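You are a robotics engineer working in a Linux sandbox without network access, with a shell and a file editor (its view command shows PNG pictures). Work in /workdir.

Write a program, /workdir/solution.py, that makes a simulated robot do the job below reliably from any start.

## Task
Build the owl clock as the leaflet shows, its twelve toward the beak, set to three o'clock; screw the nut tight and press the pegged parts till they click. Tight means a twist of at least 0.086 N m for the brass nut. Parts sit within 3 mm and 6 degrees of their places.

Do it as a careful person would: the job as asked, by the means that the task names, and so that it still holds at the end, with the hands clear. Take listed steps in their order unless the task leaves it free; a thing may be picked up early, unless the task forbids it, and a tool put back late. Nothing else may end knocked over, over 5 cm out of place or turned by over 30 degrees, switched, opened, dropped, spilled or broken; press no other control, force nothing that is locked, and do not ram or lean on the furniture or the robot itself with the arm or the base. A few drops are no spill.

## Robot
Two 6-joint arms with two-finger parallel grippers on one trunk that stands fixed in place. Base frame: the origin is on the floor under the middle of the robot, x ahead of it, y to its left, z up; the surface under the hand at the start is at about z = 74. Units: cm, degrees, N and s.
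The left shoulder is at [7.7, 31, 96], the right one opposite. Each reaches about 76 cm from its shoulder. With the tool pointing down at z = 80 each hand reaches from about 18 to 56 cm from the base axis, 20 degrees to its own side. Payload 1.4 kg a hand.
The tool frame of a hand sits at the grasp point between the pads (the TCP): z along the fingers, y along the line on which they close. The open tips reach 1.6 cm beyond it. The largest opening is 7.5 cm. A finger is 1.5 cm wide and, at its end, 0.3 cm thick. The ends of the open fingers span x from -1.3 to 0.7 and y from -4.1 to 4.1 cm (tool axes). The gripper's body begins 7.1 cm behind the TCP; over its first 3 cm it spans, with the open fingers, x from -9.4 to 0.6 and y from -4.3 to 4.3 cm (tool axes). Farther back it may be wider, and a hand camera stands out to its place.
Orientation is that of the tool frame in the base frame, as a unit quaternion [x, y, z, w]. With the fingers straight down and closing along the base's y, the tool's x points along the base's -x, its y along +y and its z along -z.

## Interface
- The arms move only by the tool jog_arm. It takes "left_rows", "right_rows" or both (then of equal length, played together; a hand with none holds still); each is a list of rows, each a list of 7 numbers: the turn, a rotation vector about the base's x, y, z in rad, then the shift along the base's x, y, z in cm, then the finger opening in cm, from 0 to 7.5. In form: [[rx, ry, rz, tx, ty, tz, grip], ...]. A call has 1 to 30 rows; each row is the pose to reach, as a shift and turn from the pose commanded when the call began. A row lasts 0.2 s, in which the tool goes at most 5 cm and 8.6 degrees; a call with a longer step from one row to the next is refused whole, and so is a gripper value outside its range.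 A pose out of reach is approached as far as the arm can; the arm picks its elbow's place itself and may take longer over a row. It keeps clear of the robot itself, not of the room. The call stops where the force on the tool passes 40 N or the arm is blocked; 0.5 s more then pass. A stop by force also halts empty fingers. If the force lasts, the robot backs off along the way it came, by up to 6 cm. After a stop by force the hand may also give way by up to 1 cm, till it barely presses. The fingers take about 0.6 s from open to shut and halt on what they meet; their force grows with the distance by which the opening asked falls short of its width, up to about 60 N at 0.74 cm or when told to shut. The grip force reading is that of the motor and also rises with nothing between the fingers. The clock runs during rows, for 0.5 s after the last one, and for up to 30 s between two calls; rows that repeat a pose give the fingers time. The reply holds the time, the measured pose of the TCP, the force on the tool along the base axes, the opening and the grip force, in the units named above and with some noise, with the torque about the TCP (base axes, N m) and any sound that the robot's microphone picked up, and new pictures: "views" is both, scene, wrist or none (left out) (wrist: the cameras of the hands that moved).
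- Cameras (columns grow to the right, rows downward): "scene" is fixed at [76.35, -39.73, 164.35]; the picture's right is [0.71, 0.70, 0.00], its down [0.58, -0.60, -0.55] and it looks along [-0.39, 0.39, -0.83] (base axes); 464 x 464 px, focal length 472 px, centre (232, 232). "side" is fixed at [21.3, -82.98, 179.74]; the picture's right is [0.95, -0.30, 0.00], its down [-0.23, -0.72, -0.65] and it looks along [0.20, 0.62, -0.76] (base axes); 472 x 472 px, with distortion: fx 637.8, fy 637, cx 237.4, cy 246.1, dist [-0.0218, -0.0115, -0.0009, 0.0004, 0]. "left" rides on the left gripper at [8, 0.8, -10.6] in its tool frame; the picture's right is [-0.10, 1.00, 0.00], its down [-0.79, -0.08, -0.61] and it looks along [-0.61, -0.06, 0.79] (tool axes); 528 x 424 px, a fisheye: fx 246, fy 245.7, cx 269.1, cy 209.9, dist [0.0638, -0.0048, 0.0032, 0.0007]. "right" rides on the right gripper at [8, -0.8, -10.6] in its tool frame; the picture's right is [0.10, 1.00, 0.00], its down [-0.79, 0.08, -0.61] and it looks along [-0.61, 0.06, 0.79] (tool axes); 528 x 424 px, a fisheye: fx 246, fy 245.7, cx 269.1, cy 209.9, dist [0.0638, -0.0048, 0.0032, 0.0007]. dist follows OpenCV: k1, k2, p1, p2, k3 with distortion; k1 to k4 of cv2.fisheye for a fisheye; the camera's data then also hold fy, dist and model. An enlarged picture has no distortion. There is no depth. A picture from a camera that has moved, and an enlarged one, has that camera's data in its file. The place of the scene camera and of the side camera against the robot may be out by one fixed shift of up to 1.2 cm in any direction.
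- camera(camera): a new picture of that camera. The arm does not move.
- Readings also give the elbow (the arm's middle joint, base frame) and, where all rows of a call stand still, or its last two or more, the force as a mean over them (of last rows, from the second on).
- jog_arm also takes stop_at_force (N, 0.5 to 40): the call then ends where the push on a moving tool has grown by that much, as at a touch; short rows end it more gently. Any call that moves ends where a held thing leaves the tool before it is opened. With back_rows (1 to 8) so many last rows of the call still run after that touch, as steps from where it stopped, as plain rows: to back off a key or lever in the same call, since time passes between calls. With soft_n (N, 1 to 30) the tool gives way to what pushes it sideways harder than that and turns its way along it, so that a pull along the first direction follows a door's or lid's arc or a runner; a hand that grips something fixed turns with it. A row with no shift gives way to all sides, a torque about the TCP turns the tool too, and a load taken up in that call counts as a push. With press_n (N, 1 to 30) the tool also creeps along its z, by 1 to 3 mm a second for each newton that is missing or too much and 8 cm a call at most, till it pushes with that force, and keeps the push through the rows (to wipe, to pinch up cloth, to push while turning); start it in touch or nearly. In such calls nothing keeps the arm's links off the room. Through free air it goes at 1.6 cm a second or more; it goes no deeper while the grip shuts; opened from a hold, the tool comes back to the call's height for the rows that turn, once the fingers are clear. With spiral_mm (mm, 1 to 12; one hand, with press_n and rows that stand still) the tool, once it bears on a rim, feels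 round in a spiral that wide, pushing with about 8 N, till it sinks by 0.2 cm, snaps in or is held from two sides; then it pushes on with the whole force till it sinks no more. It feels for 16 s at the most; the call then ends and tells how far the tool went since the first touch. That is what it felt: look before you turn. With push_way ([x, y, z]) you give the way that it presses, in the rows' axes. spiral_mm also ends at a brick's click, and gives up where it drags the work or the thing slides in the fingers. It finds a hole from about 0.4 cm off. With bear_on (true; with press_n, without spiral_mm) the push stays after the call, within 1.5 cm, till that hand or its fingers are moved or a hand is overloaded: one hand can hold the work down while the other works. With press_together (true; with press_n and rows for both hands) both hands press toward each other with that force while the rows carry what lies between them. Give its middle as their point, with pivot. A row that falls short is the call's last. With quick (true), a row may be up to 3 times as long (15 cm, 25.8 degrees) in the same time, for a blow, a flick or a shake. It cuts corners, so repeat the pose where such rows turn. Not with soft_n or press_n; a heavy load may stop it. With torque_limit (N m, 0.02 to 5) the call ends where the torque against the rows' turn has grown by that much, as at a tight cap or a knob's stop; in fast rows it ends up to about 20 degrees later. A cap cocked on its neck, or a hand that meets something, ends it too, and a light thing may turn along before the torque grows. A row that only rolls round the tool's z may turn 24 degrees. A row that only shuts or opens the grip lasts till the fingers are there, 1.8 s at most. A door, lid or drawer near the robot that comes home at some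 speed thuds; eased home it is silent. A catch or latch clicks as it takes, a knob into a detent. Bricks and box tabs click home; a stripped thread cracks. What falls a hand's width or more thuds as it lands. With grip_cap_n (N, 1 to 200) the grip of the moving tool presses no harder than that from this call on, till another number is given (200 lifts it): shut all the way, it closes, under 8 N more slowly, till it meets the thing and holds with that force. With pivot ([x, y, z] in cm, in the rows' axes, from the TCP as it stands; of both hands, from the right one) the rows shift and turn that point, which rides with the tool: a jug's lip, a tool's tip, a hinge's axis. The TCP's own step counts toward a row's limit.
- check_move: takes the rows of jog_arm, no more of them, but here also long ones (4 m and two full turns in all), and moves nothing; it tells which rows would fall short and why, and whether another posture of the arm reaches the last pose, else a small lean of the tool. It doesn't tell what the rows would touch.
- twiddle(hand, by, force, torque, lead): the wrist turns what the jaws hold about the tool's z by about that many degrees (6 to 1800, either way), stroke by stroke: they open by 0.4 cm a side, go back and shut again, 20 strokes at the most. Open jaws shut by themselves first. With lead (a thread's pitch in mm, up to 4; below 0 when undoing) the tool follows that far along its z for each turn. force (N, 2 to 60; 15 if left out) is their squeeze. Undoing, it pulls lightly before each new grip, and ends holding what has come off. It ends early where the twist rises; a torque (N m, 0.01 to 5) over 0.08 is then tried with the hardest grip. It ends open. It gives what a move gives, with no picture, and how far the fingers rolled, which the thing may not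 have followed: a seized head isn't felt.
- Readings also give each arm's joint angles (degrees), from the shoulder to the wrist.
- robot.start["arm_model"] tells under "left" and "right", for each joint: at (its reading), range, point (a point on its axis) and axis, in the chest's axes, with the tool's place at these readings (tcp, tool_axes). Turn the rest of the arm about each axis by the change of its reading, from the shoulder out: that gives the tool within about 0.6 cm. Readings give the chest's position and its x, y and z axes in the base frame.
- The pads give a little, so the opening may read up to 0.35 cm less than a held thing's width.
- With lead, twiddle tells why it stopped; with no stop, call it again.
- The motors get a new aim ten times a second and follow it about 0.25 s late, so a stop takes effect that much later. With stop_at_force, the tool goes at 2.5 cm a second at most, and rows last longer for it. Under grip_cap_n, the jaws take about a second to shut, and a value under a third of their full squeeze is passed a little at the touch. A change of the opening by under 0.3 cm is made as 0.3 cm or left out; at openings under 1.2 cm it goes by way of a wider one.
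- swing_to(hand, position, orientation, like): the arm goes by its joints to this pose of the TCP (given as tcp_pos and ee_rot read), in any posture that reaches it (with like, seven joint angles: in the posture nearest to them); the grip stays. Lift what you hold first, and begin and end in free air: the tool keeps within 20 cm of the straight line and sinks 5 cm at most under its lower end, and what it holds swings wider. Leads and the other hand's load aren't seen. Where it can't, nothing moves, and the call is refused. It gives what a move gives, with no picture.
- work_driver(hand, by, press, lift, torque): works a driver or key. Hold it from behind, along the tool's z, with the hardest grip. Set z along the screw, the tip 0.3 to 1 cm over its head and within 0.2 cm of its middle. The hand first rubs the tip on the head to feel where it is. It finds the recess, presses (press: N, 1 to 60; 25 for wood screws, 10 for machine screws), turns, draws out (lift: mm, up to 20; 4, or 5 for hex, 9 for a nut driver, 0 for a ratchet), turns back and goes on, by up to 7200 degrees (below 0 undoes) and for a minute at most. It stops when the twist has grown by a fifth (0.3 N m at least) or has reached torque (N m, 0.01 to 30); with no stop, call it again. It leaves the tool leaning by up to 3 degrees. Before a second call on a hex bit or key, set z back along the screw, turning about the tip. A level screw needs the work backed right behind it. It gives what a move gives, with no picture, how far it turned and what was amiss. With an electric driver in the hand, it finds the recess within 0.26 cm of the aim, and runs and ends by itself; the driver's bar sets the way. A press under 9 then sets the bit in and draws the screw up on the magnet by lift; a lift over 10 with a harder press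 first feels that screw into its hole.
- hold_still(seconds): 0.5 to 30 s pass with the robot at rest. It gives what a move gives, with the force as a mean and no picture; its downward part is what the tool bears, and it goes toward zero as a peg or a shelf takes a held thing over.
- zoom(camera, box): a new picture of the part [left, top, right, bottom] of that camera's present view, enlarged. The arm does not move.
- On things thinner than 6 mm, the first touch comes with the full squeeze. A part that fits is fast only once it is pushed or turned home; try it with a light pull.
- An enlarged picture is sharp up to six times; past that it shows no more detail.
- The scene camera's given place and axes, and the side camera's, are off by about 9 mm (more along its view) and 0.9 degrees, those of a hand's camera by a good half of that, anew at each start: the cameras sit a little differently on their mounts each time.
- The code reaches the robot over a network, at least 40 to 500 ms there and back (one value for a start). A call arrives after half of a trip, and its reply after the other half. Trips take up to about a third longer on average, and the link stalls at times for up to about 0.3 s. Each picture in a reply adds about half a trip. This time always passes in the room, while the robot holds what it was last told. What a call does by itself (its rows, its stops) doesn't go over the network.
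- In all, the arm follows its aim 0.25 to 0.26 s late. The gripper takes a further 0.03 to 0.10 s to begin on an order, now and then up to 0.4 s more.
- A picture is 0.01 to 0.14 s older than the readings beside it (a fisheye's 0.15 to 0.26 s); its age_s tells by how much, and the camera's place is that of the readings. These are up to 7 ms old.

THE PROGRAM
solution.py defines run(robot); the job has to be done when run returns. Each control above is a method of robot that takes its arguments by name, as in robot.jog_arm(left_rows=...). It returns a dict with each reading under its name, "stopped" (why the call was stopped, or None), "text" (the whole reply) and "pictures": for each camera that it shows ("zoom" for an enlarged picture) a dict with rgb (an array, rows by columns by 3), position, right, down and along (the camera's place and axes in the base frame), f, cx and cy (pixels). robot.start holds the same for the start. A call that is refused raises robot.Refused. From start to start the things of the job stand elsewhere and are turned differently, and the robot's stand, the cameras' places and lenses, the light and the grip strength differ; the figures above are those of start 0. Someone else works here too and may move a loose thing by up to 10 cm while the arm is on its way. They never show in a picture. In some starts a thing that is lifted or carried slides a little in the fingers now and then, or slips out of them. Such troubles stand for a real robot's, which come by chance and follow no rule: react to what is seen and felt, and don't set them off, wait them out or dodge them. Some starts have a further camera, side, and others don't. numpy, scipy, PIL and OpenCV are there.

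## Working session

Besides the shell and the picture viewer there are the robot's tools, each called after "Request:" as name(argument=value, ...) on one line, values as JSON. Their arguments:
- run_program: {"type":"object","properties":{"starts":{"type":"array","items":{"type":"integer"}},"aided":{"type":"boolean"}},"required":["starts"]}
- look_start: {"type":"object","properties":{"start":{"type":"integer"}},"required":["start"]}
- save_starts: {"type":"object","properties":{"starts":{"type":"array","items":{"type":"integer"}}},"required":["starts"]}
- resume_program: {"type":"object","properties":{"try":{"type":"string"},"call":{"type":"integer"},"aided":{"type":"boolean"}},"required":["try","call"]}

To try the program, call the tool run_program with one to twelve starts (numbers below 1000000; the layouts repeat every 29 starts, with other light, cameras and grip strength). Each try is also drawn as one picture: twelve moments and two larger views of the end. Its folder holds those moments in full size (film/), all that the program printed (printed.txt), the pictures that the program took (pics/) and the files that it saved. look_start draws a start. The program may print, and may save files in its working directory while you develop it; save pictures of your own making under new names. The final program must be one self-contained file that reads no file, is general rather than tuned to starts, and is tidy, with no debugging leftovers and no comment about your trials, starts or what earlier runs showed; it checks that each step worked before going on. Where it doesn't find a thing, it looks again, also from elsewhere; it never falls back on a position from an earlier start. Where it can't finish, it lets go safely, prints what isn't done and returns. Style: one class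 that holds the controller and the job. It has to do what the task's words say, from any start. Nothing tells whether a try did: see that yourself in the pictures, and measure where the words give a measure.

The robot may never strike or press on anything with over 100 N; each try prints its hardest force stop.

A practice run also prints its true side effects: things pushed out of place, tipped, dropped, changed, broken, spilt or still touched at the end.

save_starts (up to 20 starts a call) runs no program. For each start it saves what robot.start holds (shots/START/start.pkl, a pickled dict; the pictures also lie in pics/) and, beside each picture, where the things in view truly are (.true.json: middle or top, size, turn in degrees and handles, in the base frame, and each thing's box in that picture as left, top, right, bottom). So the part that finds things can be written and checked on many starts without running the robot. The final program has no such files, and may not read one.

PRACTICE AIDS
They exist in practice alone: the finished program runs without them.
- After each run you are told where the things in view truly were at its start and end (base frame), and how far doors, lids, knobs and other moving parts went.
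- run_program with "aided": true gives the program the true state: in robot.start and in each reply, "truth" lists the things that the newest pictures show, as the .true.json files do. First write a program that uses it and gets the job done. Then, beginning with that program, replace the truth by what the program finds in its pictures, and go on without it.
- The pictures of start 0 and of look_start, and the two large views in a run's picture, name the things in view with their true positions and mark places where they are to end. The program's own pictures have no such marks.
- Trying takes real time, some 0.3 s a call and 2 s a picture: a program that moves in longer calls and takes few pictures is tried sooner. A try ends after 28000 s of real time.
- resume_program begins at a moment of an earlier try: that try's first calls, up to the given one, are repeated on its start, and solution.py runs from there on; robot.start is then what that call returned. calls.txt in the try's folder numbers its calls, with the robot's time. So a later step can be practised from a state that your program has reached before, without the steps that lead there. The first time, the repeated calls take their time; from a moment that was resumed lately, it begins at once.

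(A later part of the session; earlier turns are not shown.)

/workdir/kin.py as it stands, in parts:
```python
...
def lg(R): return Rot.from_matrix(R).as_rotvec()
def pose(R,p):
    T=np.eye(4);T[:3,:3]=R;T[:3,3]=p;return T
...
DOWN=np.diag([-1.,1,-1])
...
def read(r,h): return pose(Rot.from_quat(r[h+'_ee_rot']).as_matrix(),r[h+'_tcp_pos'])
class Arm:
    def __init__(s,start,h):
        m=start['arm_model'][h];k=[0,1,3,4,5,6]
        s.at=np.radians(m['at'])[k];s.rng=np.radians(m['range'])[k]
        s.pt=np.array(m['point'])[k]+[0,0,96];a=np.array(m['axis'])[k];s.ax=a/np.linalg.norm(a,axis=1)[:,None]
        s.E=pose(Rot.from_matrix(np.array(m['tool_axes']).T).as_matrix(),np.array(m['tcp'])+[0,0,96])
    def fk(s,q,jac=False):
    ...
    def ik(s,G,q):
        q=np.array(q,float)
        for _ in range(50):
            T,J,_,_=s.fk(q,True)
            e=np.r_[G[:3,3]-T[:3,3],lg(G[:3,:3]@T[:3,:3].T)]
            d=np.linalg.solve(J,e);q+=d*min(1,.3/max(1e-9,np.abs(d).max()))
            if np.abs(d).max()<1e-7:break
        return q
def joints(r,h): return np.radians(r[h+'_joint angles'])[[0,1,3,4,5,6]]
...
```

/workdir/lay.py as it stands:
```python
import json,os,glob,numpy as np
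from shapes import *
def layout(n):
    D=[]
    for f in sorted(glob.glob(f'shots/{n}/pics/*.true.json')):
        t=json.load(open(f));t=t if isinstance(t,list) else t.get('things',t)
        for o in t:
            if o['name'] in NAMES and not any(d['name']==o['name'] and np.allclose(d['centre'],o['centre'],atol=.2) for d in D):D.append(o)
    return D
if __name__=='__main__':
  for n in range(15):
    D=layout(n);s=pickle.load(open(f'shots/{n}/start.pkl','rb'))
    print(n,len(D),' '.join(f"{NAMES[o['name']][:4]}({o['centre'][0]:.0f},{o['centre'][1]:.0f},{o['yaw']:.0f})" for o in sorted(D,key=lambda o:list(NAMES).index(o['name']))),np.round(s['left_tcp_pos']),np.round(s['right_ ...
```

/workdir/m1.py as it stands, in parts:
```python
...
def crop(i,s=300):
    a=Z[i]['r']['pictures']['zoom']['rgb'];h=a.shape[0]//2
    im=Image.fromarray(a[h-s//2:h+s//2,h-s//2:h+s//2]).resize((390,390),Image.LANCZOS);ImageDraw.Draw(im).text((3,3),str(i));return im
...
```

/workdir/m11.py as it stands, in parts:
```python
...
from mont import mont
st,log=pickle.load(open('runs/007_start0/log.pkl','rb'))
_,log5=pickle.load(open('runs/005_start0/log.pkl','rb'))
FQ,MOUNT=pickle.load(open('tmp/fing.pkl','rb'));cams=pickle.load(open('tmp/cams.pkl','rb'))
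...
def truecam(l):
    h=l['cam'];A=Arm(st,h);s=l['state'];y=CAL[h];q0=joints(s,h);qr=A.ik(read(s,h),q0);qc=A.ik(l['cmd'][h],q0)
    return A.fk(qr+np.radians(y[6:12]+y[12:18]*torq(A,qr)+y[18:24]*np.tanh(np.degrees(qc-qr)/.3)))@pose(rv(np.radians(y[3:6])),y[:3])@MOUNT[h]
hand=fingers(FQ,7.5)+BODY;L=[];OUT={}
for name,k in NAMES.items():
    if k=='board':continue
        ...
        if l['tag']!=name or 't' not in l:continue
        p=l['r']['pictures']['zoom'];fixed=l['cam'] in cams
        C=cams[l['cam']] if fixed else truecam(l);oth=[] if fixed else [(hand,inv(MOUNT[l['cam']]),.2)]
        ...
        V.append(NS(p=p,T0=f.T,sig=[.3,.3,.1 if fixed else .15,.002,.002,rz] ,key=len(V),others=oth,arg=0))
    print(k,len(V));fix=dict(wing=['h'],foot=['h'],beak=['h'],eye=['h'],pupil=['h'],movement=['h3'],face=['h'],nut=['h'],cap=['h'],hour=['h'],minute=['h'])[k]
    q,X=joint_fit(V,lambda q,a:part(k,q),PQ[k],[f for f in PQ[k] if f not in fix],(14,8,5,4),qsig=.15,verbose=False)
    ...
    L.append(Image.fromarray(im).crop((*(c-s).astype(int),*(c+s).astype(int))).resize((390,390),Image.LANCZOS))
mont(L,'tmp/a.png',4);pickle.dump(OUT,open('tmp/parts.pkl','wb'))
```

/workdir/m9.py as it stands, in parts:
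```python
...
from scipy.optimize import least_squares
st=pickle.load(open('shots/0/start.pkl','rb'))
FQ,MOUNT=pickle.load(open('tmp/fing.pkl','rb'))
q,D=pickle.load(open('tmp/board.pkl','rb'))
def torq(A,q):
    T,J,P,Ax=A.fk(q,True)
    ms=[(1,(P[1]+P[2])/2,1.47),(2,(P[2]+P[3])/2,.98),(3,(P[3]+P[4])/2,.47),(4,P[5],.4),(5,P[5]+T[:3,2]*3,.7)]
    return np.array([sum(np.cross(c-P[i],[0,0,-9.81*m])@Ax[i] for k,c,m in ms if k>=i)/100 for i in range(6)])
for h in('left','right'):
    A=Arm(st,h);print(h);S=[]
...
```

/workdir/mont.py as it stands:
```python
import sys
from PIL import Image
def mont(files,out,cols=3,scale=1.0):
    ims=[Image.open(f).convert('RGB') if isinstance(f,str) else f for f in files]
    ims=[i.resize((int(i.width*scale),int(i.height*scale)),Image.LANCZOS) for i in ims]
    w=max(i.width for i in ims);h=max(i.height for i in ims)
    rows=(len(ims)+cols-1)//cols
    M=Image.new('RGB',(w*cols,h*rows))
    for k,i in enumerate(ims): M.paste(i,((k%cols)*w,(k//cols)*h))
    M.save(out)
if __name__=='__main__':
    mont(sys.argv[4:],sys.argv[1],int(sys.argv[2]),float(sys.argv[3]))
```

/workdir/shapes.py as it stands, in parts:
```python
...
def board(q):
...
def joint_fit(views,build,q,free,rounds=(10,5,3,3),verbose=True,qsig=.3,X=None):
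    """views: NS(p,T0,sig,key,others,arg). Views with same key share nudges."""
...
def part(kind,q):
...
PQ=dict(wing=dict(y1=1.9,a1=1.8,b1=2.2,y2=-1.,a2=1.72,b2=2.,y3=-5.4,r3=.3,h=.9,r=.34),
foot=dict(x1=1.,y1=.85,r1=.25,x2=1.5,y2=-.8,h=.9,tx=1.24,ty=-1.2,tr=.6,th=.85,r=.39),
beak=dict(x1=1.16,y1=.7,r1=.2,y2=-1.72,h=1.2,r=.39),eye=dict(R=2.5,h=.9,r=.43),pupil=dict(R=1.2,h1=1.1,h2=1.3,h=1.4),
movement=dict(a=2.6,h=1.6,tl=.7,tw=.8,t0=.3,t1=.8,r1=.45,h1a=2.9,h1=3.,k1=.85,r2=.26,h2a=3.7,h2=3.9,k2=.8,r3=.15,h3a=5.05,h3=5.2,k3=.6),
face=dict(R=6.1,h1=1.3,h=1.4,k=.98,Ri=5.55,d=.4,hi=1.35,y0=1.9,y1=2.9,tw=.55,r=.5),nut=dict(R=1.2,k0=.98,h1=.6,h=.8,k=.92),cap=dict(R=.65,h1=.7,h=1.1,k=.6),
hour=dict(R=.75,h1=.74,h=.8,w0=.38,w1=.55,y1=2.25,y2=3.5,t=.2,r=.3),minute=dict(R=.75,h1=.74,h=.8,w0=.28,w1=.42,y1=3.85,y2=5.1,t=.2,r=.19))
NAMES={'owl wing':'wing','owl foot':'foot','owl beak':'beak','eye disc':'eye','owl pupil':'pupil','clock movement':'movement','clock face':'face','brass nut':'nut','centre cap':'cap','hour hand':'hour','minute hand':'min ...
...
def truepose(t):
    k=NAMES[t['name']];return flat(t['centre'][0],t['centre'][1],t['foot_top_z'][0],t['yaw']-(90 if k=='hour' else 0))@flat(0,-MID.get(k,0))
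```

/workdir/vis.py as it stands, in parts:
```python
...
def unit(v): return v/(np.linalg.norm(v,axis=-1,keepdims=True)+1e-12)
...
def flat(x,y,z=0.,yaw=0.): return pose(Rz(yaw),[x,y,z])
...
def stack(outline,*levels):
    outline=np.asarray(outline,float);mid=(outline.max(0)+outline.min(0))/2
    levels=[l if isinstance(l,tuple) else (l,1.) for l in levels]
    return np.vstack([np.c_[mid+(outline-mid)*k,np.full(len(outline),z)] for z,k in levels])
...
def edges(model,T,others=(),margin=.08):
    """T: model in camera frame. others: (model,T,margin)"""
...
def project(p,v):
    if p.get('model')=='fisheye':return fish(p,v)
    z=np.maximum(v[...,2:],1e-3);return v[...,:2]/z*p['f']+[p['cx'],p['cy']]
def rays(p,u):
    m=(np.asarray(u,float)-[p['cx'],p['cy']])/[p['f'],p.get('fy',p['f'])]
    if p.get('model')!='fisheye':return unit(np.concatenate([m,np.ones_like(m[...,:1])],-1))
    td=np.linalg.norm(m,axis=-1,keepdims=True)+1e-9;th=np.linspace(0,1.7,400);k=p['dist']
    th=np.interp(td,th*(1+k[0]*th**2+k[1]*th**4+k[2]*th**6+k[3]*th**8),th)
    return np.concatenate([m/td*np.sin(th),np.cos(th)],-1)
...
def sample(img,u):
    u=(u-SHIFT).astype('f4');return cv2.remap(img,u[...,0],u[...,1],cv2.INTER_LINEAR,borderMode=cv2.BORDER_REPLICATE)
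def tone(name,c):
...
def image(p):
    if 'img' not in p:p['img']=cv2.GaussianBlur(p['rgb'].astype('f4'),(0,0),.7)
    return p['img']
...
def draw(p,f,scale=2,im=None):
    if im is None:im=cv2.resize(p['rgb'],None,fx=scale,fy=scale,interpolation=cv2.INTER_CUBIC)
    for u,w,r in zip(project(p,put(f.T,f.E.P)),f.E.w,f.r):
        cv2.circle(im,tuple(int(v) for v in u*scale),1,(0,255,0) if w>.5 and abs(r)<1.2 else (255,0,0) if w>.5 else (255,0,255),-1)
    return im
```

View /workdir/tmp/a.png

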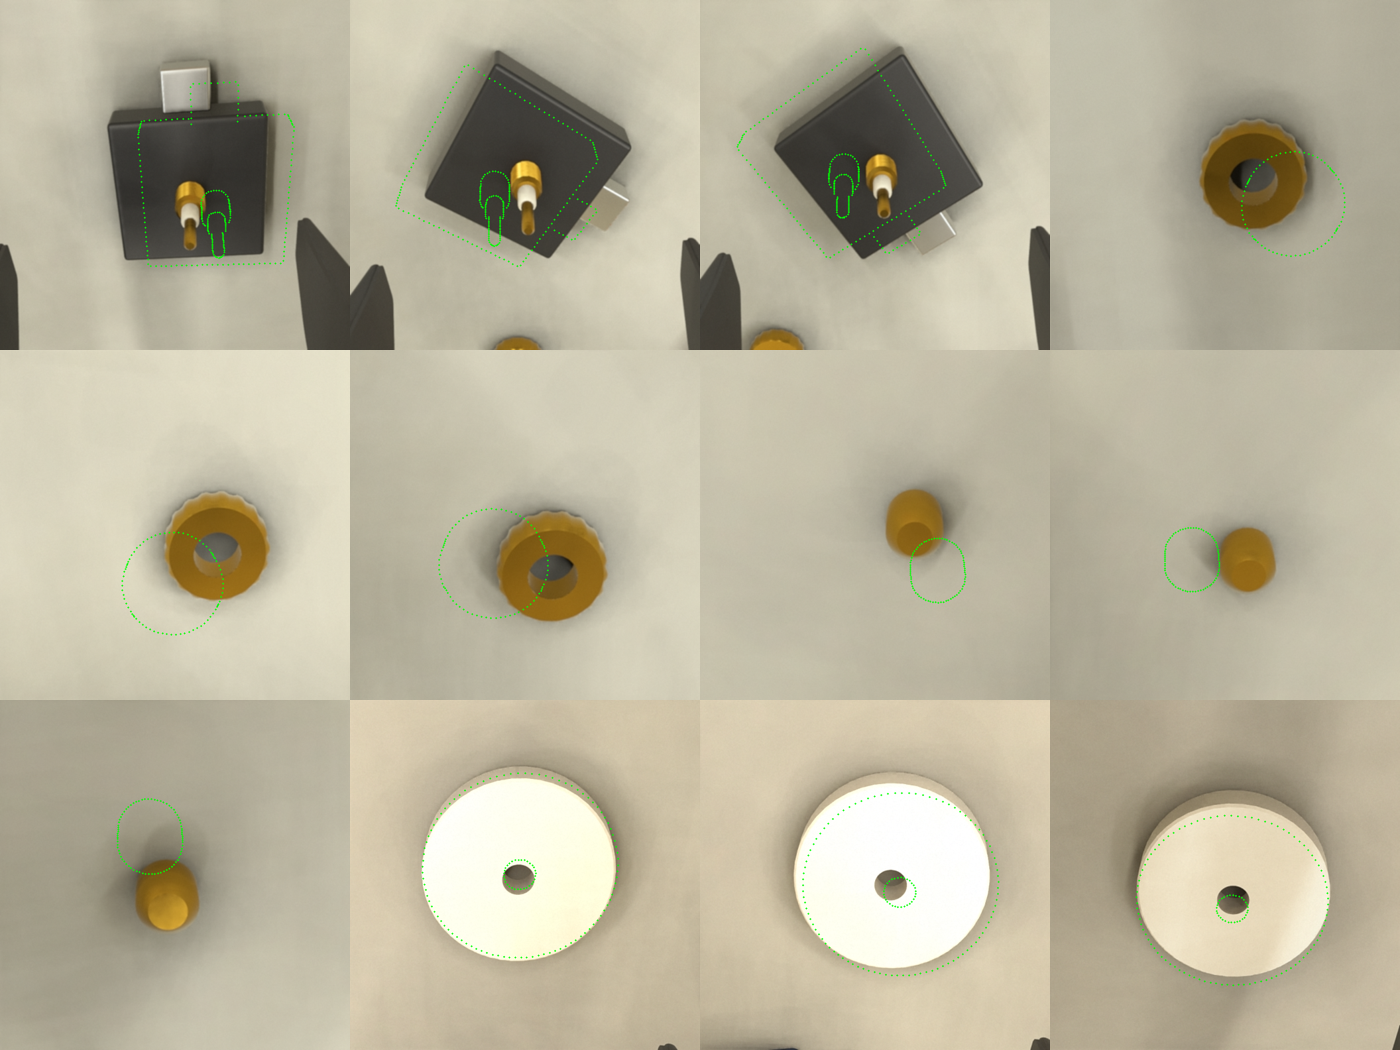

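```bash
cd /workdir && cat > m13.py <<'E'
exec(open('m11.py').read().split("for name,k in NAMES")[0])
PP=pickle.load(open('tmp/parts.pkl','rb'))
for k in('movement','nut','cap','pupil'):PP[k]=PQ[k]
PP['movement'].update(r1=.49,r2=.29,r3=.17,h1=2.9,h1a=2.7)
def slide(p,m,T,oth,span=1.8):
    E=edges(m,T,oth);X=put(T,E.P);u=project(p,X);n=unit(project(p,put(T,E.P+.01*E.N))-u);px=p['f']/np.linalg.norm(T[:3,3])
    img=cv2.GaussianBlur(image(p),(0,0),2);g=np.arange(-span*px,span*px,3.);S=np.stack(np.meshgrid(g,g),-1).reshape(-1,1,2);sc=0
    for k in np.unique(E.K):
        F=tone(m[k].colour,img).astype('f4');i=E.K==k
        sc=sc+np.clip(sample(F,u[i]+S-4*n[i])-sample(F,u[i]+S+4*n[i]),-.3,.4).sum(1)
    d=S[sc.argmax(),0];r=rays(p,project(p,T[:3,3])+d);Ti=inv(T);e=Ti[:3,3];r=Ti[:3,:3]@r;o=e-r*e[2]/r[2]
    return T@flat(o[0],o[1])
OBS=[]
for name,k in NAMES.items():
    if k=='board':continue
    V=[];m=part(k,PP[k])
    for l in log+log5:
        if l['tag']!=name or 't' not in l:continue
        p=l['r']['pictures']['zoom'];fixed=l['cam'] in cams
        C=cams[l['cam']] if fixed else truecam(l);oth=[] if fixed else [(hand,inv(MOUNT[l['cam']]),.2)]
        T=inv(C)@truepose(l['t']);rz=1e-4 if k in('eye','pupil','nut','cap') else .03
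        f=fit(p,m,T if fixed else slide(p,m,T,oth),[.5,.5,.2,1e-3,1e-3,rz],oth,(14,10,6,4))
        V.append(NS(p=p,T0=f.T,sig=[.3,.3,.1 if fixed else .15,.004,.004,rz] ,key=len(V),others=oth,arg=0,l=l,fixed=fixed))
    fix=['h3','h'] if k=='movement' else ['h']
    if k=='eye':fix+=['R'];PP[k]['R']=2.6
    q,X=joint_fit(V,lambda q,a:part(k,q),PP[k],[f for f in PP[k] if f not in fix],(8,5,4),qsig=.15,verbose=False)
    print(k,len(V))
    q,X=joint_fit(V,lambda q,a:part(k,q),q,[f for f in PP[k] if f not in fix],(3,),qsig=.15,X=X);OUT[k]=q
    for v in V:
        if not v.fixed:OBS.append((v.l['cam'],v.l['state'],v.l['cmd'][v.l['cam']],truepose(v.l['t']),v.T,k))
    v=V[1 if k!='pupil' else 0];im=draw(v.p,v,1.5);u=v.E.u*1.5;c=(u.max(0)+u.min(0))/2;s=max(100,np.ptp(u,axis=0).max()/2+15)
    L.append(Image.fromarray(im).crop((*(c-s).astype(int),*(c+s).astype(int))).resize((340,340),Image.LANCZOS))
mont(L,'tmp/a.png',4);pickle.dump(OUT,open('tmp/parts2.pkl','wb'));pickle.dump(OBS,open('tmp/obs.pkl','wb'))
E
python3 m13.py; python3 - <<'E'
import json,glob
for n in range(15):
    S={}
    for f in glob.glob(f'/workdir/shots/{n}/pics/*.true.json'):
        for o in json.load(open(f))['things']:
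            if not any(w in o['name'] for w in('owl','clock','eye','nut','hand','cap')):S[o['name']]=(o['centre'],o['size'],o['yaw'])
    print(n,S)
E
```

```text
wing 10
3 1745 med 0.081 inl 0.989
{'y1': 1.702, 'a1': 1.794, 'b1': 2.396, 'y2': -0.763, 'a2': 1.739, 'b2': 2.871, 'y3': -5.406, 'r3': 0.288, 'h': 0.9, 'r': 0.336}
foot 10
3 1221 med 0.138 inl 0.987
{'x1': 0.974, 'y1': 0.806, 'r1': 0.287, 'x2': 1.484, 'y2': -0.809, 'h': 0.9, 'tx': 1.246, 'ty': -1.197, 'tr': 0.588, 'th': 0.832, 'r': 0.392}
beak 5
3 700 med 0.144 inl 0.964
{'x1': 1.187, 'y1': 0.705, 'r1': 0.178, 'y2': -1.754, 'h': 1.2, 'r': 0.392}
eye 10
3 1280 med 0.14 inl 0.895
{'R': 2.6, 'h': 0.9, 'r': 0.426}
pupil 5
3 380 med 0.132 inl 0.882
{'R': 1.193, 'h1': 0.906, 'h2': 1.3, 'h': 1.4}
movement 5
3 1102 med 0.223 inl 0.893
{'a': 2.549, 'h': 1.6, 'tl': 0.7, 'tw': 0.769, 't0': 0.3, 't1': 0.993, 'r1': 0.495, 'h1a': 2.662, 'h1': 2.896, 'k1': 0.805, 'r2': 0.29, 'h2a': 3.654, 'h2': 3.743, 'k2': 0.788, 'r3': 0.176, 'h3a': 5.013, 'h3': 5.2, 'k3': 0.603}
face 5
3 1636 med 0.125 inl 0.958
{'R': 6.104, 'h1': 1.23, 'h': 1.4, 'k': 0.972, 'Ri': 5.507, 'd': 0.382, 'hi': 1.259, 'y0': 2.231, 'y1': 3.198, 'tw': 0.573, 'r': 0.548}
nut 5
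3 322 med 0.283 inl 0.795
{'R': 1.203, 'k0': 0.941, 'h1': 0.578, 'h': 0.8, 'k': 0.924}
cap 5
3 359 med 0.175 inl 0.889
{'R': 0.647, 'h1': 0.697, 'h': 1.1, 'k': 0.609}
hour 5
3 683 med 0.118 inl 0.996
{'R': 0.787, 'h1': 0.74, 'h': 0.8, 'w0': 0.393, 'w1': 0.56, 'y1': 2.296, 'y2': 3.474, 't': 0.258, 'r': 0.299}
minute 5
3 758 med 0.122 inl 0.985
{'R': 0.786, 'h1': 0.736, 'h': 0.8, 'w0': 0.298, 'w1': 0.422, 'y1': 3.784, 'y2': 4.961, 't': 0.248, 'r': 0.197}
0 {}
1 {}
2 {}
3 {}
4 {}
5 {}
6 {}
7 {}
8 {}
9 {}
10 {}
11 {}
12 {}
13 {}
14 {}
```

View /workdir/tmp/a.png

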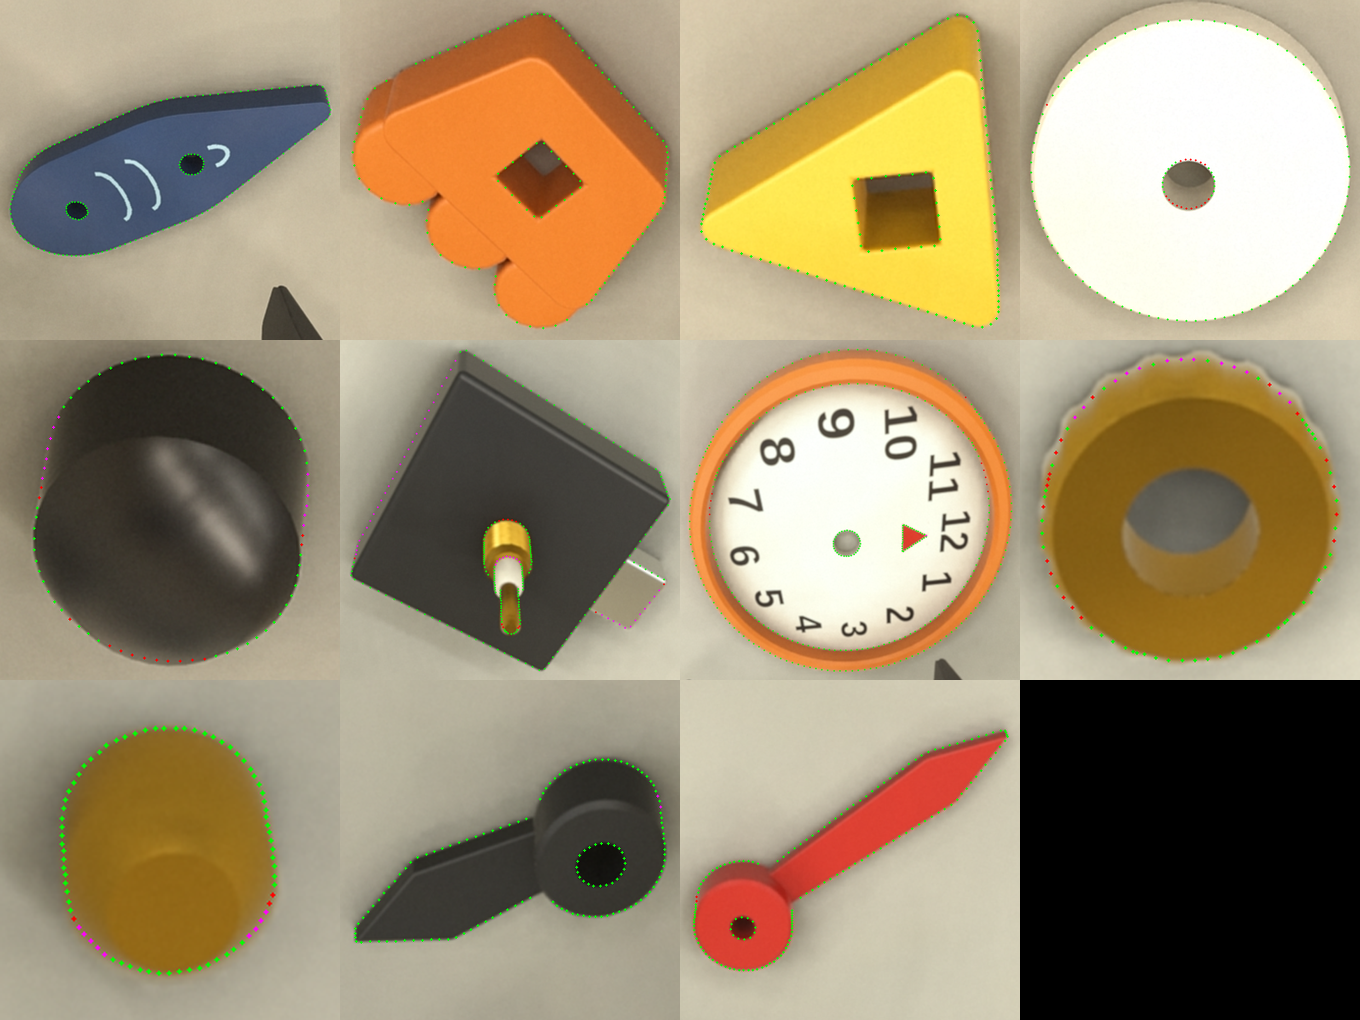

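```bash
cd /workdir && cat > m14.py <<'E'
from shapes import *
from scipy.optimize import least_squares
st=pickle.load(open('shots/0/start.pkl','rb'))
FQ,MOUNT=pickle.load(open('tmp/fing.pkl','rb'))
q,D=pickle.load(open('tmp/board.pkl','rb'));OBS=pickle.load(open('tmp/obs.pkl','rb'))
exec('def torq'+open('m9.py').read().split('def torq')[1].split('for h in')[0])
S={};AR={h:Arm(st,h) for h in MOUNT}
for h,A in AR.items():
    S[h]=[]
    for hh,s,cmd,O,T,k in [(a,b,c,None,inv(T),'board') for a,b,c,_,T in D]+OBS:
        if hh!=h:continue
        q0=joints(s,h);qr=A.ik(read(s,h),q0);qc=A.ik(cmd,q0);S[h].append((qr,qc,O,T,torq(A,qr),k))
names=['tool','off','sag','bl','base','gain'];sg=np.r_[1,1,1,5,5,5,[2]*6,[.5]*6,[.5]*6,1,1,1,1,1,1,[2]*6]
for use in([0,1,2,3],[0,1,2,3,4],[0,1,2,3,5],[0,1,2,3,4,5]):
    mask=np.repeat([k in use for k in range(6)],6)
    def res(x,prior=True):
        B=flat(42.3+x[72],11.5+x[73],74,-82+x[74])@flat(0,-3.95);r=[];rp=[]
        for i,(h,A) in enumerate(AR.items()):
            y=x[36*i:36*i+36]*mask;P=flat(6,30-60*i,96);Bs=P@pose(rv(np.radians(y[27:30])),y[24:27])@inv(P)
            for qr,qc,O,T,tau,k in S[h]:
                M=Bs@A.fk(qr+np.radians(y[6:12]+y[12:18]*tau+y[18:24]*np.tanh(np.degrees(qc-qr)/.3)+y[30:36]*(qr-[0,.7,1.4,1.,1.57,0])))@pose(rv(np.radians(y[3:6])),y[:3])
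                if k=='board':Tt=B@inv(T)@inv(MOUNT[h]);r.append(np.r_[Tt[:3,3]-M[:3,3],np.degrees(lg(Tt[:3,:3]@M[:3,:3].T))])
                else:rp.append((M@MOUNT[h]@T)[:3,3]-O[:3,3])
        r=np.array(r);rp=np.array(rp)
        return np.r_[(r/[.05,.05,.05,.15,.15,.15]).ravel(),rp.ravel()/.1,x/np.r_[sg,sg,2,2,5]] if prior else (r,rp)
    s=least_squares(res,np.zeros(75),max_nfev=8);r,rp=res(s.x,False);print([names[u] for u in use],r.std(0),np.sqrt((rp**2).mean(0)),s.x[72:])
    print(np.c_[s.x[:36].reshape(6,6),s.x[36:72].reshape(6,6)][use].round(2))
E
time python3 m14.py
```

```text
['tool', 'off', 'sag', 'bl'] [0.084 0.122 0.067 0.28  0.178 0.144] [0.398 0.357 0.173] [-0.439 -0.18   0.045]
[[-0.22 -0.23 -0.19 -0.01 -0.03 -3.87 -0.2  -0.16  0.34  0.07  0.04 -2.19]
 [ 0.18  2.17 -3.58  1.86  1.27  0.69  1.08 -1.76 -1.38 -0.41  2.51 -0.4 ]
 [-0.   -0.11  0.53  0.02 -0.52  0.    0.    0.08  0.49  0.18  1.36  0.  ]
 [-0.35 -0.07  0.02 -0.11 -0.09  0.02 -0.2  -0.08  0.02  0.   -0.16  0.01]]
['tool', 'off', 'sag', 'bl', 'base'] [0.047 0.05  0.036 0.112 0.112 0.095] [0.076 0.079 0.11 ] [-0.007  0.012 -0.061]
[[-0.2  -0.26 -0.27  0.06 -0.08 -3.77 -0.23 -0.17 -0.07  0.    0.04 -2.37]
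 [ 0.15 -0.08  0.33  2.57  0.94  0.68  0.54  0.51  0.24 -0.41  1.9  -0.43]
 [-0.    0.05 -0.05  0.63  0.17 -0.    0.    0.03  0.03  0.38  0.65 -0.  ]
 [-0.21 -0.12 -0.02 -0.06 -0.13 -0.03 -0.21 -0.08 -0.   -0.02 -0.14 -0.02]
 [ 0.99  0.04 -0.81  0.   -1.13 -0.04  0.07  0.22 -0.2   0.2  -1.19  0.14]]
['tool', 'off', 'sag', 'bl', 'gain'] [0.075 0.063 0.07  0.234 0.18  0.231] [0.172 0.164 0.172] [-0.146 -0.047  0.322]
[[-0.22 -0.25 -0.57  0.03 -0.01 -3.75 -0.23 -0.16 -0.07  0.    0.1  -2.59]
 [ 0.41  1.8  -3.33  1.37  1.37  0.68  1.32 -1.16  0.48 -0.65  2.54 -0.46]
 [-0.    0.01  0.4   0.74  0.03 -0.   -0.    0.12 -0.04  0.52 -0.01  0.  ]
 [-0.2  -0.08  0.   -0.07 -0.13  0.02 -0.19 -0.08 -0.   -0.02 -0.16 -0.01]
 [-1.41 -0.16  0.94  1.64  0.51  0.04 -0.55 -0.57 -0.03  0.17 -0.27  0.06]]
['tool', 'off', 'sag', 'bl', 'base', 'gain'] [0.047 0.05  0.035 0.112 0.111 0.085] [0.075 0.078 0.109] [-0.014  0.027 -0.049]
[[-0.2  -0.26 -0.28  0.05 -0.09 -3.76 -0.22 -0.17 -0.02  0.01  0.01 -2.36]
 [ 0.16  0.33  0.45  2.27  0.95  0.68  0.45 -0.02  0.6  -0.33  1.86 -0.43]
 [-0.    0.03 -0.04  0.69  0.05  0.    0.    0.08 -0.02  0.46  0.02  0.  ]
 [-0.21 -0.12 -0.02 -0.06 -0.12 -0.06 -0.22 -0.08 -0.   -0.03 -0.13 -0.03]
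 [ 0.96  0.05 -0.67 -0.   -1.12 -0.04  0.12  0.25 -0.24  0.28 -1.3   0.11]
 [-0.06  0.03 -0.07  0.1  -0.1   0.04  0.18 -0.21 -0.03 -0.02 -0.59  0.02]]
real	1m0.571s
user	0m57.275s
sys	0m0.137s
```

```bash
cd /workdir
cat > m15.py <<'E'
from kin import *
for n in(0,3,7,12):
  st=pickle.load(open(f'shots/{n}/start.pkl','rb'))
  for h in('left','right'):
    A=Arm(st,h);T,J,P,Ax=A.fk(np.radians([0,0,90,90,90,0]),True)
    print(n,h,(P-P[0]*[1,1,0]).round(2).tolist(),(T[:3,3]-P[0]*[1,1,0]).round(2),P[0],np.degrees(lg(T[:3,:3]@DOWN)),np.subtract(st[h+'_tcp_pos'],st['arm_model'][h]['tcp']))
exec('def torq'+open('m9.py').read().split('def torq')[1].split('for h in')[0])
st,log=pickle.load(open('runs/007_start0/log.pkl','rb'))
import matplotlib
E
python3 m15.py 2>&1 | head -9; cat > m15.py <<'E'
from kin import *
exec('def torq'+open('m9.py').read().split('def torq')[1].split('for h in')[0])
st,log=pickle.load(open('runs/007_start0/log.pkl','rb'))
for h in('left','right'):
    A=Arm(st,h);R=[];prev=None
    for l in log:
        if l.get('hand')!=h:continue
        s=l['state'];q=A.ik(read(s,h),joints(s,h));qc=A.ik(l['cmd'][h],q)
        if prev is not None:R.append((np.degrees(q-prev),np.degrees(qc-q),torq(A,q),np.degrees(q)))
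        prev=q
    dq,lag,tau,q=[np.array(x) for x in zip(*R)]
    for j in range(6):
        m=np.abs(dq[:,j])>2;sg=np.sign(dq[m,j]);t=tau[m,j]
        X=np.c_[sg,np.ones(m.sum()),sg*np.abs(t),t,sg*np.log(np.abs(dq[m,j])/10)]
        out=[]
        for k in(2,4,5):
            c=np.linalg.lstsq(X[:,:k],lag[m,j],rcond=1e-4)[0];out.append((c.round(3),(lag[m,j]-X[:,:k]@c).std().round(3)))
        print(h,j,m.sum(),'tau',t.mean().round(1),t.std().round(1),*out)
E
python3 m15.py
```

```text
0 left [[0.0, 0.0, 91.91], [2.0, -0.0, 96.0], [2.0, -0.0, 122.4], [26.5, 0.0, 128.4], [30.45, 0.0, 121.0], [26.5, 0.0, 117.47]] [ 22.1    0.01 104.37] [ 6.   30.   91.91] [ 0.005 -0.001  0.005] [ 0.01  0.   95.99]
0 right [[0.0, 0.0, 91.91], [2.0, 0.0, 96.0], [2.0, 0.01, 122.4], [26.5, 0.0, 128.4], [30.45, -0.0, 121.0], [26.51, 0.0, 117.48]] [ 22.11  -0.   104.37] [  6.   -30.    91.91] [-0.002 -0.003  0.004] [ 0.01 -0.01 96.  ]
3 left [[0.0, 0.0, 91.91], [2.0, -0.0, 96.0], [2.0, 0.0, 122.4], [26.5, 0.0, 128.4], [30.45, -0.0, 121.0], [26.5, 0.0, 117.47]] [ 22.11   0.   104.37] [ 6.   30.   91.91] [ 0.001 -0.007  0.008] [ 0.01  0.01 96.  ]
3 right [[0.0, 0.0, 91.91], [2.0, 0.0, 96.0], [2.0, 0.0, 122.4], [26.5, 0.01, 128.39], [30.45, 0.0, 121.0], [26.5, 0.0, 117.46]] [ 22.1    0.   104.37] [  6.   -30.    91.91] [0.003 0.002 0.008] [ 0.    0.   95.98]
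7 left [[0.0, 0.0, 91.91], [2.0, -0.0, 96.0], [2.0, 0.0, 122.41], [26.5, -0.0, 128.41], [30.45, 0.0, 121.0], [26.5, 0.0, 117.48]] [ 22.1    0.01 104.37] [ 6.   30.   91.91] [0.007 0.003 0.004] [ 0.  0. 96.]
7 right [[0.0, 0.0, 91.91], [2.0, -0.0, 96.0], [2.0, 0.0, 122.4], [26.5, -0.0, 128.4], [30.45, -0.0, 121.0], [26.5, -0.0, 117.47]] [ 22.1   -0.   104.37] [  6.   -30.    91.91] [-0.004 -0.002  0.001] [ 0.  0. 96.]
12 left [[0.0, 0.0, 91.91], [2.0, -0.0, 96.0], [2.0, -0.0, 122.4], [26.5, -0.0, 128.4], [30.45, 0.0, 121.0], [26.5, -0.0, 117.47]] [ 22.1    0.01 104.37] [ 6.   30.   91.91] [0.003 0.008 0.008] [-0.01 -0.01 96.  ]
12 right [[0.0, 0.0, 91.91], [2.0, -0.0, 96.0], [2.0, 0.01, 122.4], [26.5, 0.0, 128.4], [30.45, -0.0, 121.0], [26.5, -0.0, 117.47]] [ 22.1   -0.   104.38] [  6.   -30.    91.91] [-0.003  0.     0.001] [ 0.  0. 96.]
Traceback (most recent call last):
left 0 49 tau 0.0 0.0 (array([ 0.239, -0.045]), np.float64(0.274)) (array([ 0.239, -0.045,  0.   ,  0.   ]), np.float64(0.274)) (array([ 0.302,  0.026,  0.   ,  0.   , -0.225]), np.float64(0.22))
left 1 41 tau 9.9 2.0 (array([1.484, 0.057]), np.float64(0.454)) (array([ 0.666,  0.201,  0.087, -0.023]), np.float64(0.43)) (array([ 0.673,  0.593,  0.084, -0.06 ,  0.129]), np.float64(0.424))
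left 2 47 tau 5.0 0.4 (array([ 0.923, -0.458]), np.float64(0.811)) (array([ 2.317, -1.629, -0.276,  0.23 ]), np.float64(0.801)) (array([ 2.127, -2.318, -0.247,  0.371,  0.098]), np.float64(0.796))
left 3 39 tau 0.2 0.2 (array([0.794, 0.161]), np.float64(0.493)) (array([ 0.928,  0.224, -0.602, -0.371]), np.float64(0.469)) (array([ 0.894,  0.201, -0.512, -0.304,  0.107]), np.float64(0.461))
left 4 45 tau 0.0 0.1 (array([0.756, 0.059]), np.float64(0.192)) (array([ 0.681,  0.061,  0.384, -0.744]), np.float64(0.177)) (array([ 0.665,  0.061,  0.618, -0.7  , -0.029]), np.float64(0.176))
left 5 50 tau 0.0 0.0 (array([ 0.796, -0.054]), np.float64(0.148)) (array([ 0.796, -0.054,  0.   , -0.   ]), np.float64(0.148)) (array([ 0.85 , -0.059,  0.   , -0.   , -0.032]), np.float64(0.145))
right 0 46 tau 0.0 0.0 (array([ 0.26 , -0.024]), np.float64(0.195)) (array([ 0.26 , -0.024,  0.   ,  0.   ]), np.float64(0.195)) (array([ 0.237, -0.033,  0.   ,  0.   , -0.097]), np.float64(0.179))
right 1 43 tau 11.2 1.8 (array([ 1.589, -0.097]), np.float64(0.568)) (array([-0.183, -0.087,  0.16 , -0.013]), np.float64(0.505)) (array([-0.081, -0.354,  0.152,  0.011, -0.155]), np.float64(0.495))
right 2 50 tau 5.2 0.4 (array([ 0.9  , -0.176]), np.float64(0.757)) (array([-0.01 ,  0.768,  0.173, -0.18 ]), np.float64(0.753)) (array([-0.05 ,  0.573,  0.174, -0.144,  0.076]), np.float64(0.75))
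right 3 53 tau 0.2 0.2 (array([ 0.688, -0.023]), np.float64(0.437)) (array([ 0.375, -0.085,  1.34 ,  0.463]), np.float64(0.363)) (array([ 0.375, -0.086,  1.342,  0.467,  0.006]), np.float64(0.363))
right 4 42 tau 0.0 0.1 (array([0.79 , 0.013]), np.float64(0.166)) (array([ 0.712,  0.022,  0.82 , -0.558]), np.float64(0.149)) (array([ 0.722,  0.018,  0.784, -0.494,  0.016]), np.float64(0.148))
right 5 51 tau -0.0 0.0 (array([ 0.805, -0.03 ]), np.float64(0.17)) (array([ 0.805, -0.03 ,  0.   ,  0.   ]), np.float64(0.17)) (array([ 0.728, -0.025,  0.   ,  0.   ,  0.049]), np.float64(0.16))
```

```bash
mkdir -p /workdir/src && cd /workdir && cat > src/a_geometry.py <<'E'
"""Builds the owl clock with two soft arms, guided by the hand cameras.

Every thing has a small model made of convex solids. Fitting a model's edges to a picture gives
its pose; a Kalman filter joins these fits into the places of the things and the errors of the
arms. Units: cm, rad and N, unless a name says degrees.
"""
import itertools
from types import SimpleNamespace as Record

import cv2
import numpy as np
from scipy.spatial import ConvexHull
from scipy.spatial.transform import Rotation

DEG = np.pi / 180
TABLE = 74.0
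HANDS = ('left', 'right')


# ------------------------------------------------------------------ poses

def unit(v):
    return v / (np.linalg.norm(v, axis=-1, keepdims=True) + 1e-12)


def wrap(angle):
    return (angle + np.pi) % (2 * np.pi) - np.pi


def pose(shift=(0, 0, 0), turn=(0, 0, 0)):
    """A 4x4 pose from a shift and a rotation vector or matrix."""
    turn = np.asarray(turn, float)
    T = np.eye(4)
    T[:3, :3] = turn if turn.ndim == 2 else cv2.Rodrigues(turn)[0]
    T[:3, 3] = shift
    return T


def spin(axis, angle):
    """Poses that turn about the x (0), y (1) or z (2) axis; the angle may be an array."""
    i, j = (axis + 1) % 3, (axis + 2) % 3
    T = np.zeros(np.shape(angle) + (4, 4)) + np.eye(4)
    T[..., i, i] = T[..., j, j] = np.cos(angle)
    T[..., j, i] = np.sin(angle)
    T[..., i, j] = -T[..., j, i]
    return T


def flat(x=0., y=0., z=0., yaw=0.):
    T = spin(2, yaw)
    T[:3, 3] = x, y, z
    return T


def inverse(T):
    return pose(-T[:3, :3].T @ T[:3, 3], T[:3, :3].T)


def apply(T, points):
    return np.asarray(points, float) @ T[:3, :3].T + T[:3, 3]


def turn_of(R):
    return Rotation.from_matrix(R[:3, :3]).as_rotvec()


def yaw_of(T):
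    return np.arctan2(T[1, 0], T[0, 0])


def nudge(T, step):
    """T moved by a shift and a turn given in its own axes."""
    return T @ pose(step[:3], step[3:])


def step_between(A, B):
    """The step with which nudge takes A to B."""
    D = inverse(A) @ B
    return np.r_[D[:3, 3], turn_of(D)]


def raised(T, height):
    return flat(z=height) @ T


# ------------------------------------------------------------------ the arm's geometry

DOWN = np.diag([-1., 1, -1, 1])
SHOULDER_OFFSET, UPPER_ARM, FOREARM, ELBOW_BEND, WRIST_LINK = 2.0, 26.4, 25.224, 13.761 * DEG, 7.4
WRIST_IN_TOOL = np.array([-4.4, 0, -16.63])


def forward(shoulder, q):
    """The tool's pose at the joint angles q."""
    pitch = np.cumsum(q[1:4]) - [0, ELBOW_BEND, 0]
    links = np.array([UPPER_ARM, FOREARM, WRIST_LINK])
    T = spin(1, pitch[2] - np.pi) @ spin(0, q[4] - np.pi / 2) @ spin(2, q[5]) @ DOWN
    T[:3, 3] = [SHOULDER_OFFSET + links @ np.sin(pitch), 0, links @ np.cos(pitch)] - T[:3, :3] @ WRIST_IN_TOOL
    return flat(*shoulder, -q[0]) @ T


def backward(shoulder, T):
    """Joint angles for one tool pose or many, and by how many cm each lies within reach."""
    wrist = T[..., :3, 3] + T[..., :3, :3] @ WRIST_IN_TOOL - shoulder
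    q1 = -np.arctan2(wrist[..., 1], wrist[..., 0])
    M = spin(2, q1) @ T @ DOWN
    pitch = np.pi + np.arctan2(M[..., 0, 2], M[..., 2, 2])
    q5 = np.pi / 2 - np.arcsin(np.clip(M[..., 1, 2], -1, 1))
    q6 = np.arctan2(M[..., 1, 0], M[..., 1, 1])
    out = np.hypot(wrist[..., 0], wrist[..., 1]) - SHOULDER_OFFSET - WRIST_LINK * np.sin(pitch)
    up = wrist[..., 2] - WRIST_LINK * np.cos(pitch)
    span = np.hypot(out, up)
    bend = np.arccos(np.clip((span ** 2 - UPPER_ARM ** 2 - FOREARM ** 2) / (2 * UPPER_ARM * FOREARM), -1, .999))
    q2 = np.arctan2(out, up) - np.arctan2(FOREARM * np.sin(bend), UPPER_ARM + FOREARM * np.cos(bend))
    q3 = bend + ELBOW_BEND
    return np.stack([q1, q2, q3, pitch - q2 - q3, q5, q6], -1), UPPER_ARM + FOREARM - span


def upright(x, y, z, yaw=0., lean=0.):
    """A tool pose pointing down, its fingers leaning forward in the direction yaw."""
    return flat(x, y, z, yaw) @ spin(1, -lean) @ DOWN


E
cat > t1.py <<'E'
import pickle,kin
exec(open('src/a_geometry.py').read())
st=pickle.load(open('shots/0/start.pkl','rb'));A=kin.Arm(st,'left');sh=np.array([6,30,96.])
for k in range(4):
    q=np.radians([0,40,80,60,90,0])+np.random.uniform(-.6,.6,6);T=forward(sh,q)
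    print(step_between(A.fk(q),T),np.abs(backward(sh,T)[0]-q).max())
E
python3 t1.py
```

```text
[ 0.005 -0.009 -0.002  0.     0.     0.   ] 7.771561172376096e-16
[ 0.005 -0.008  0.002  0.    -0.     0.   ] 3.3306690738754696e-16
[ 0.004 -0.011 -0.003  0.     0.     0.   ] 4.440892098500626e-16
[ 0.009 -0.01   0.002  0.     0.     0.   ] 2.220446049250313e-16
```

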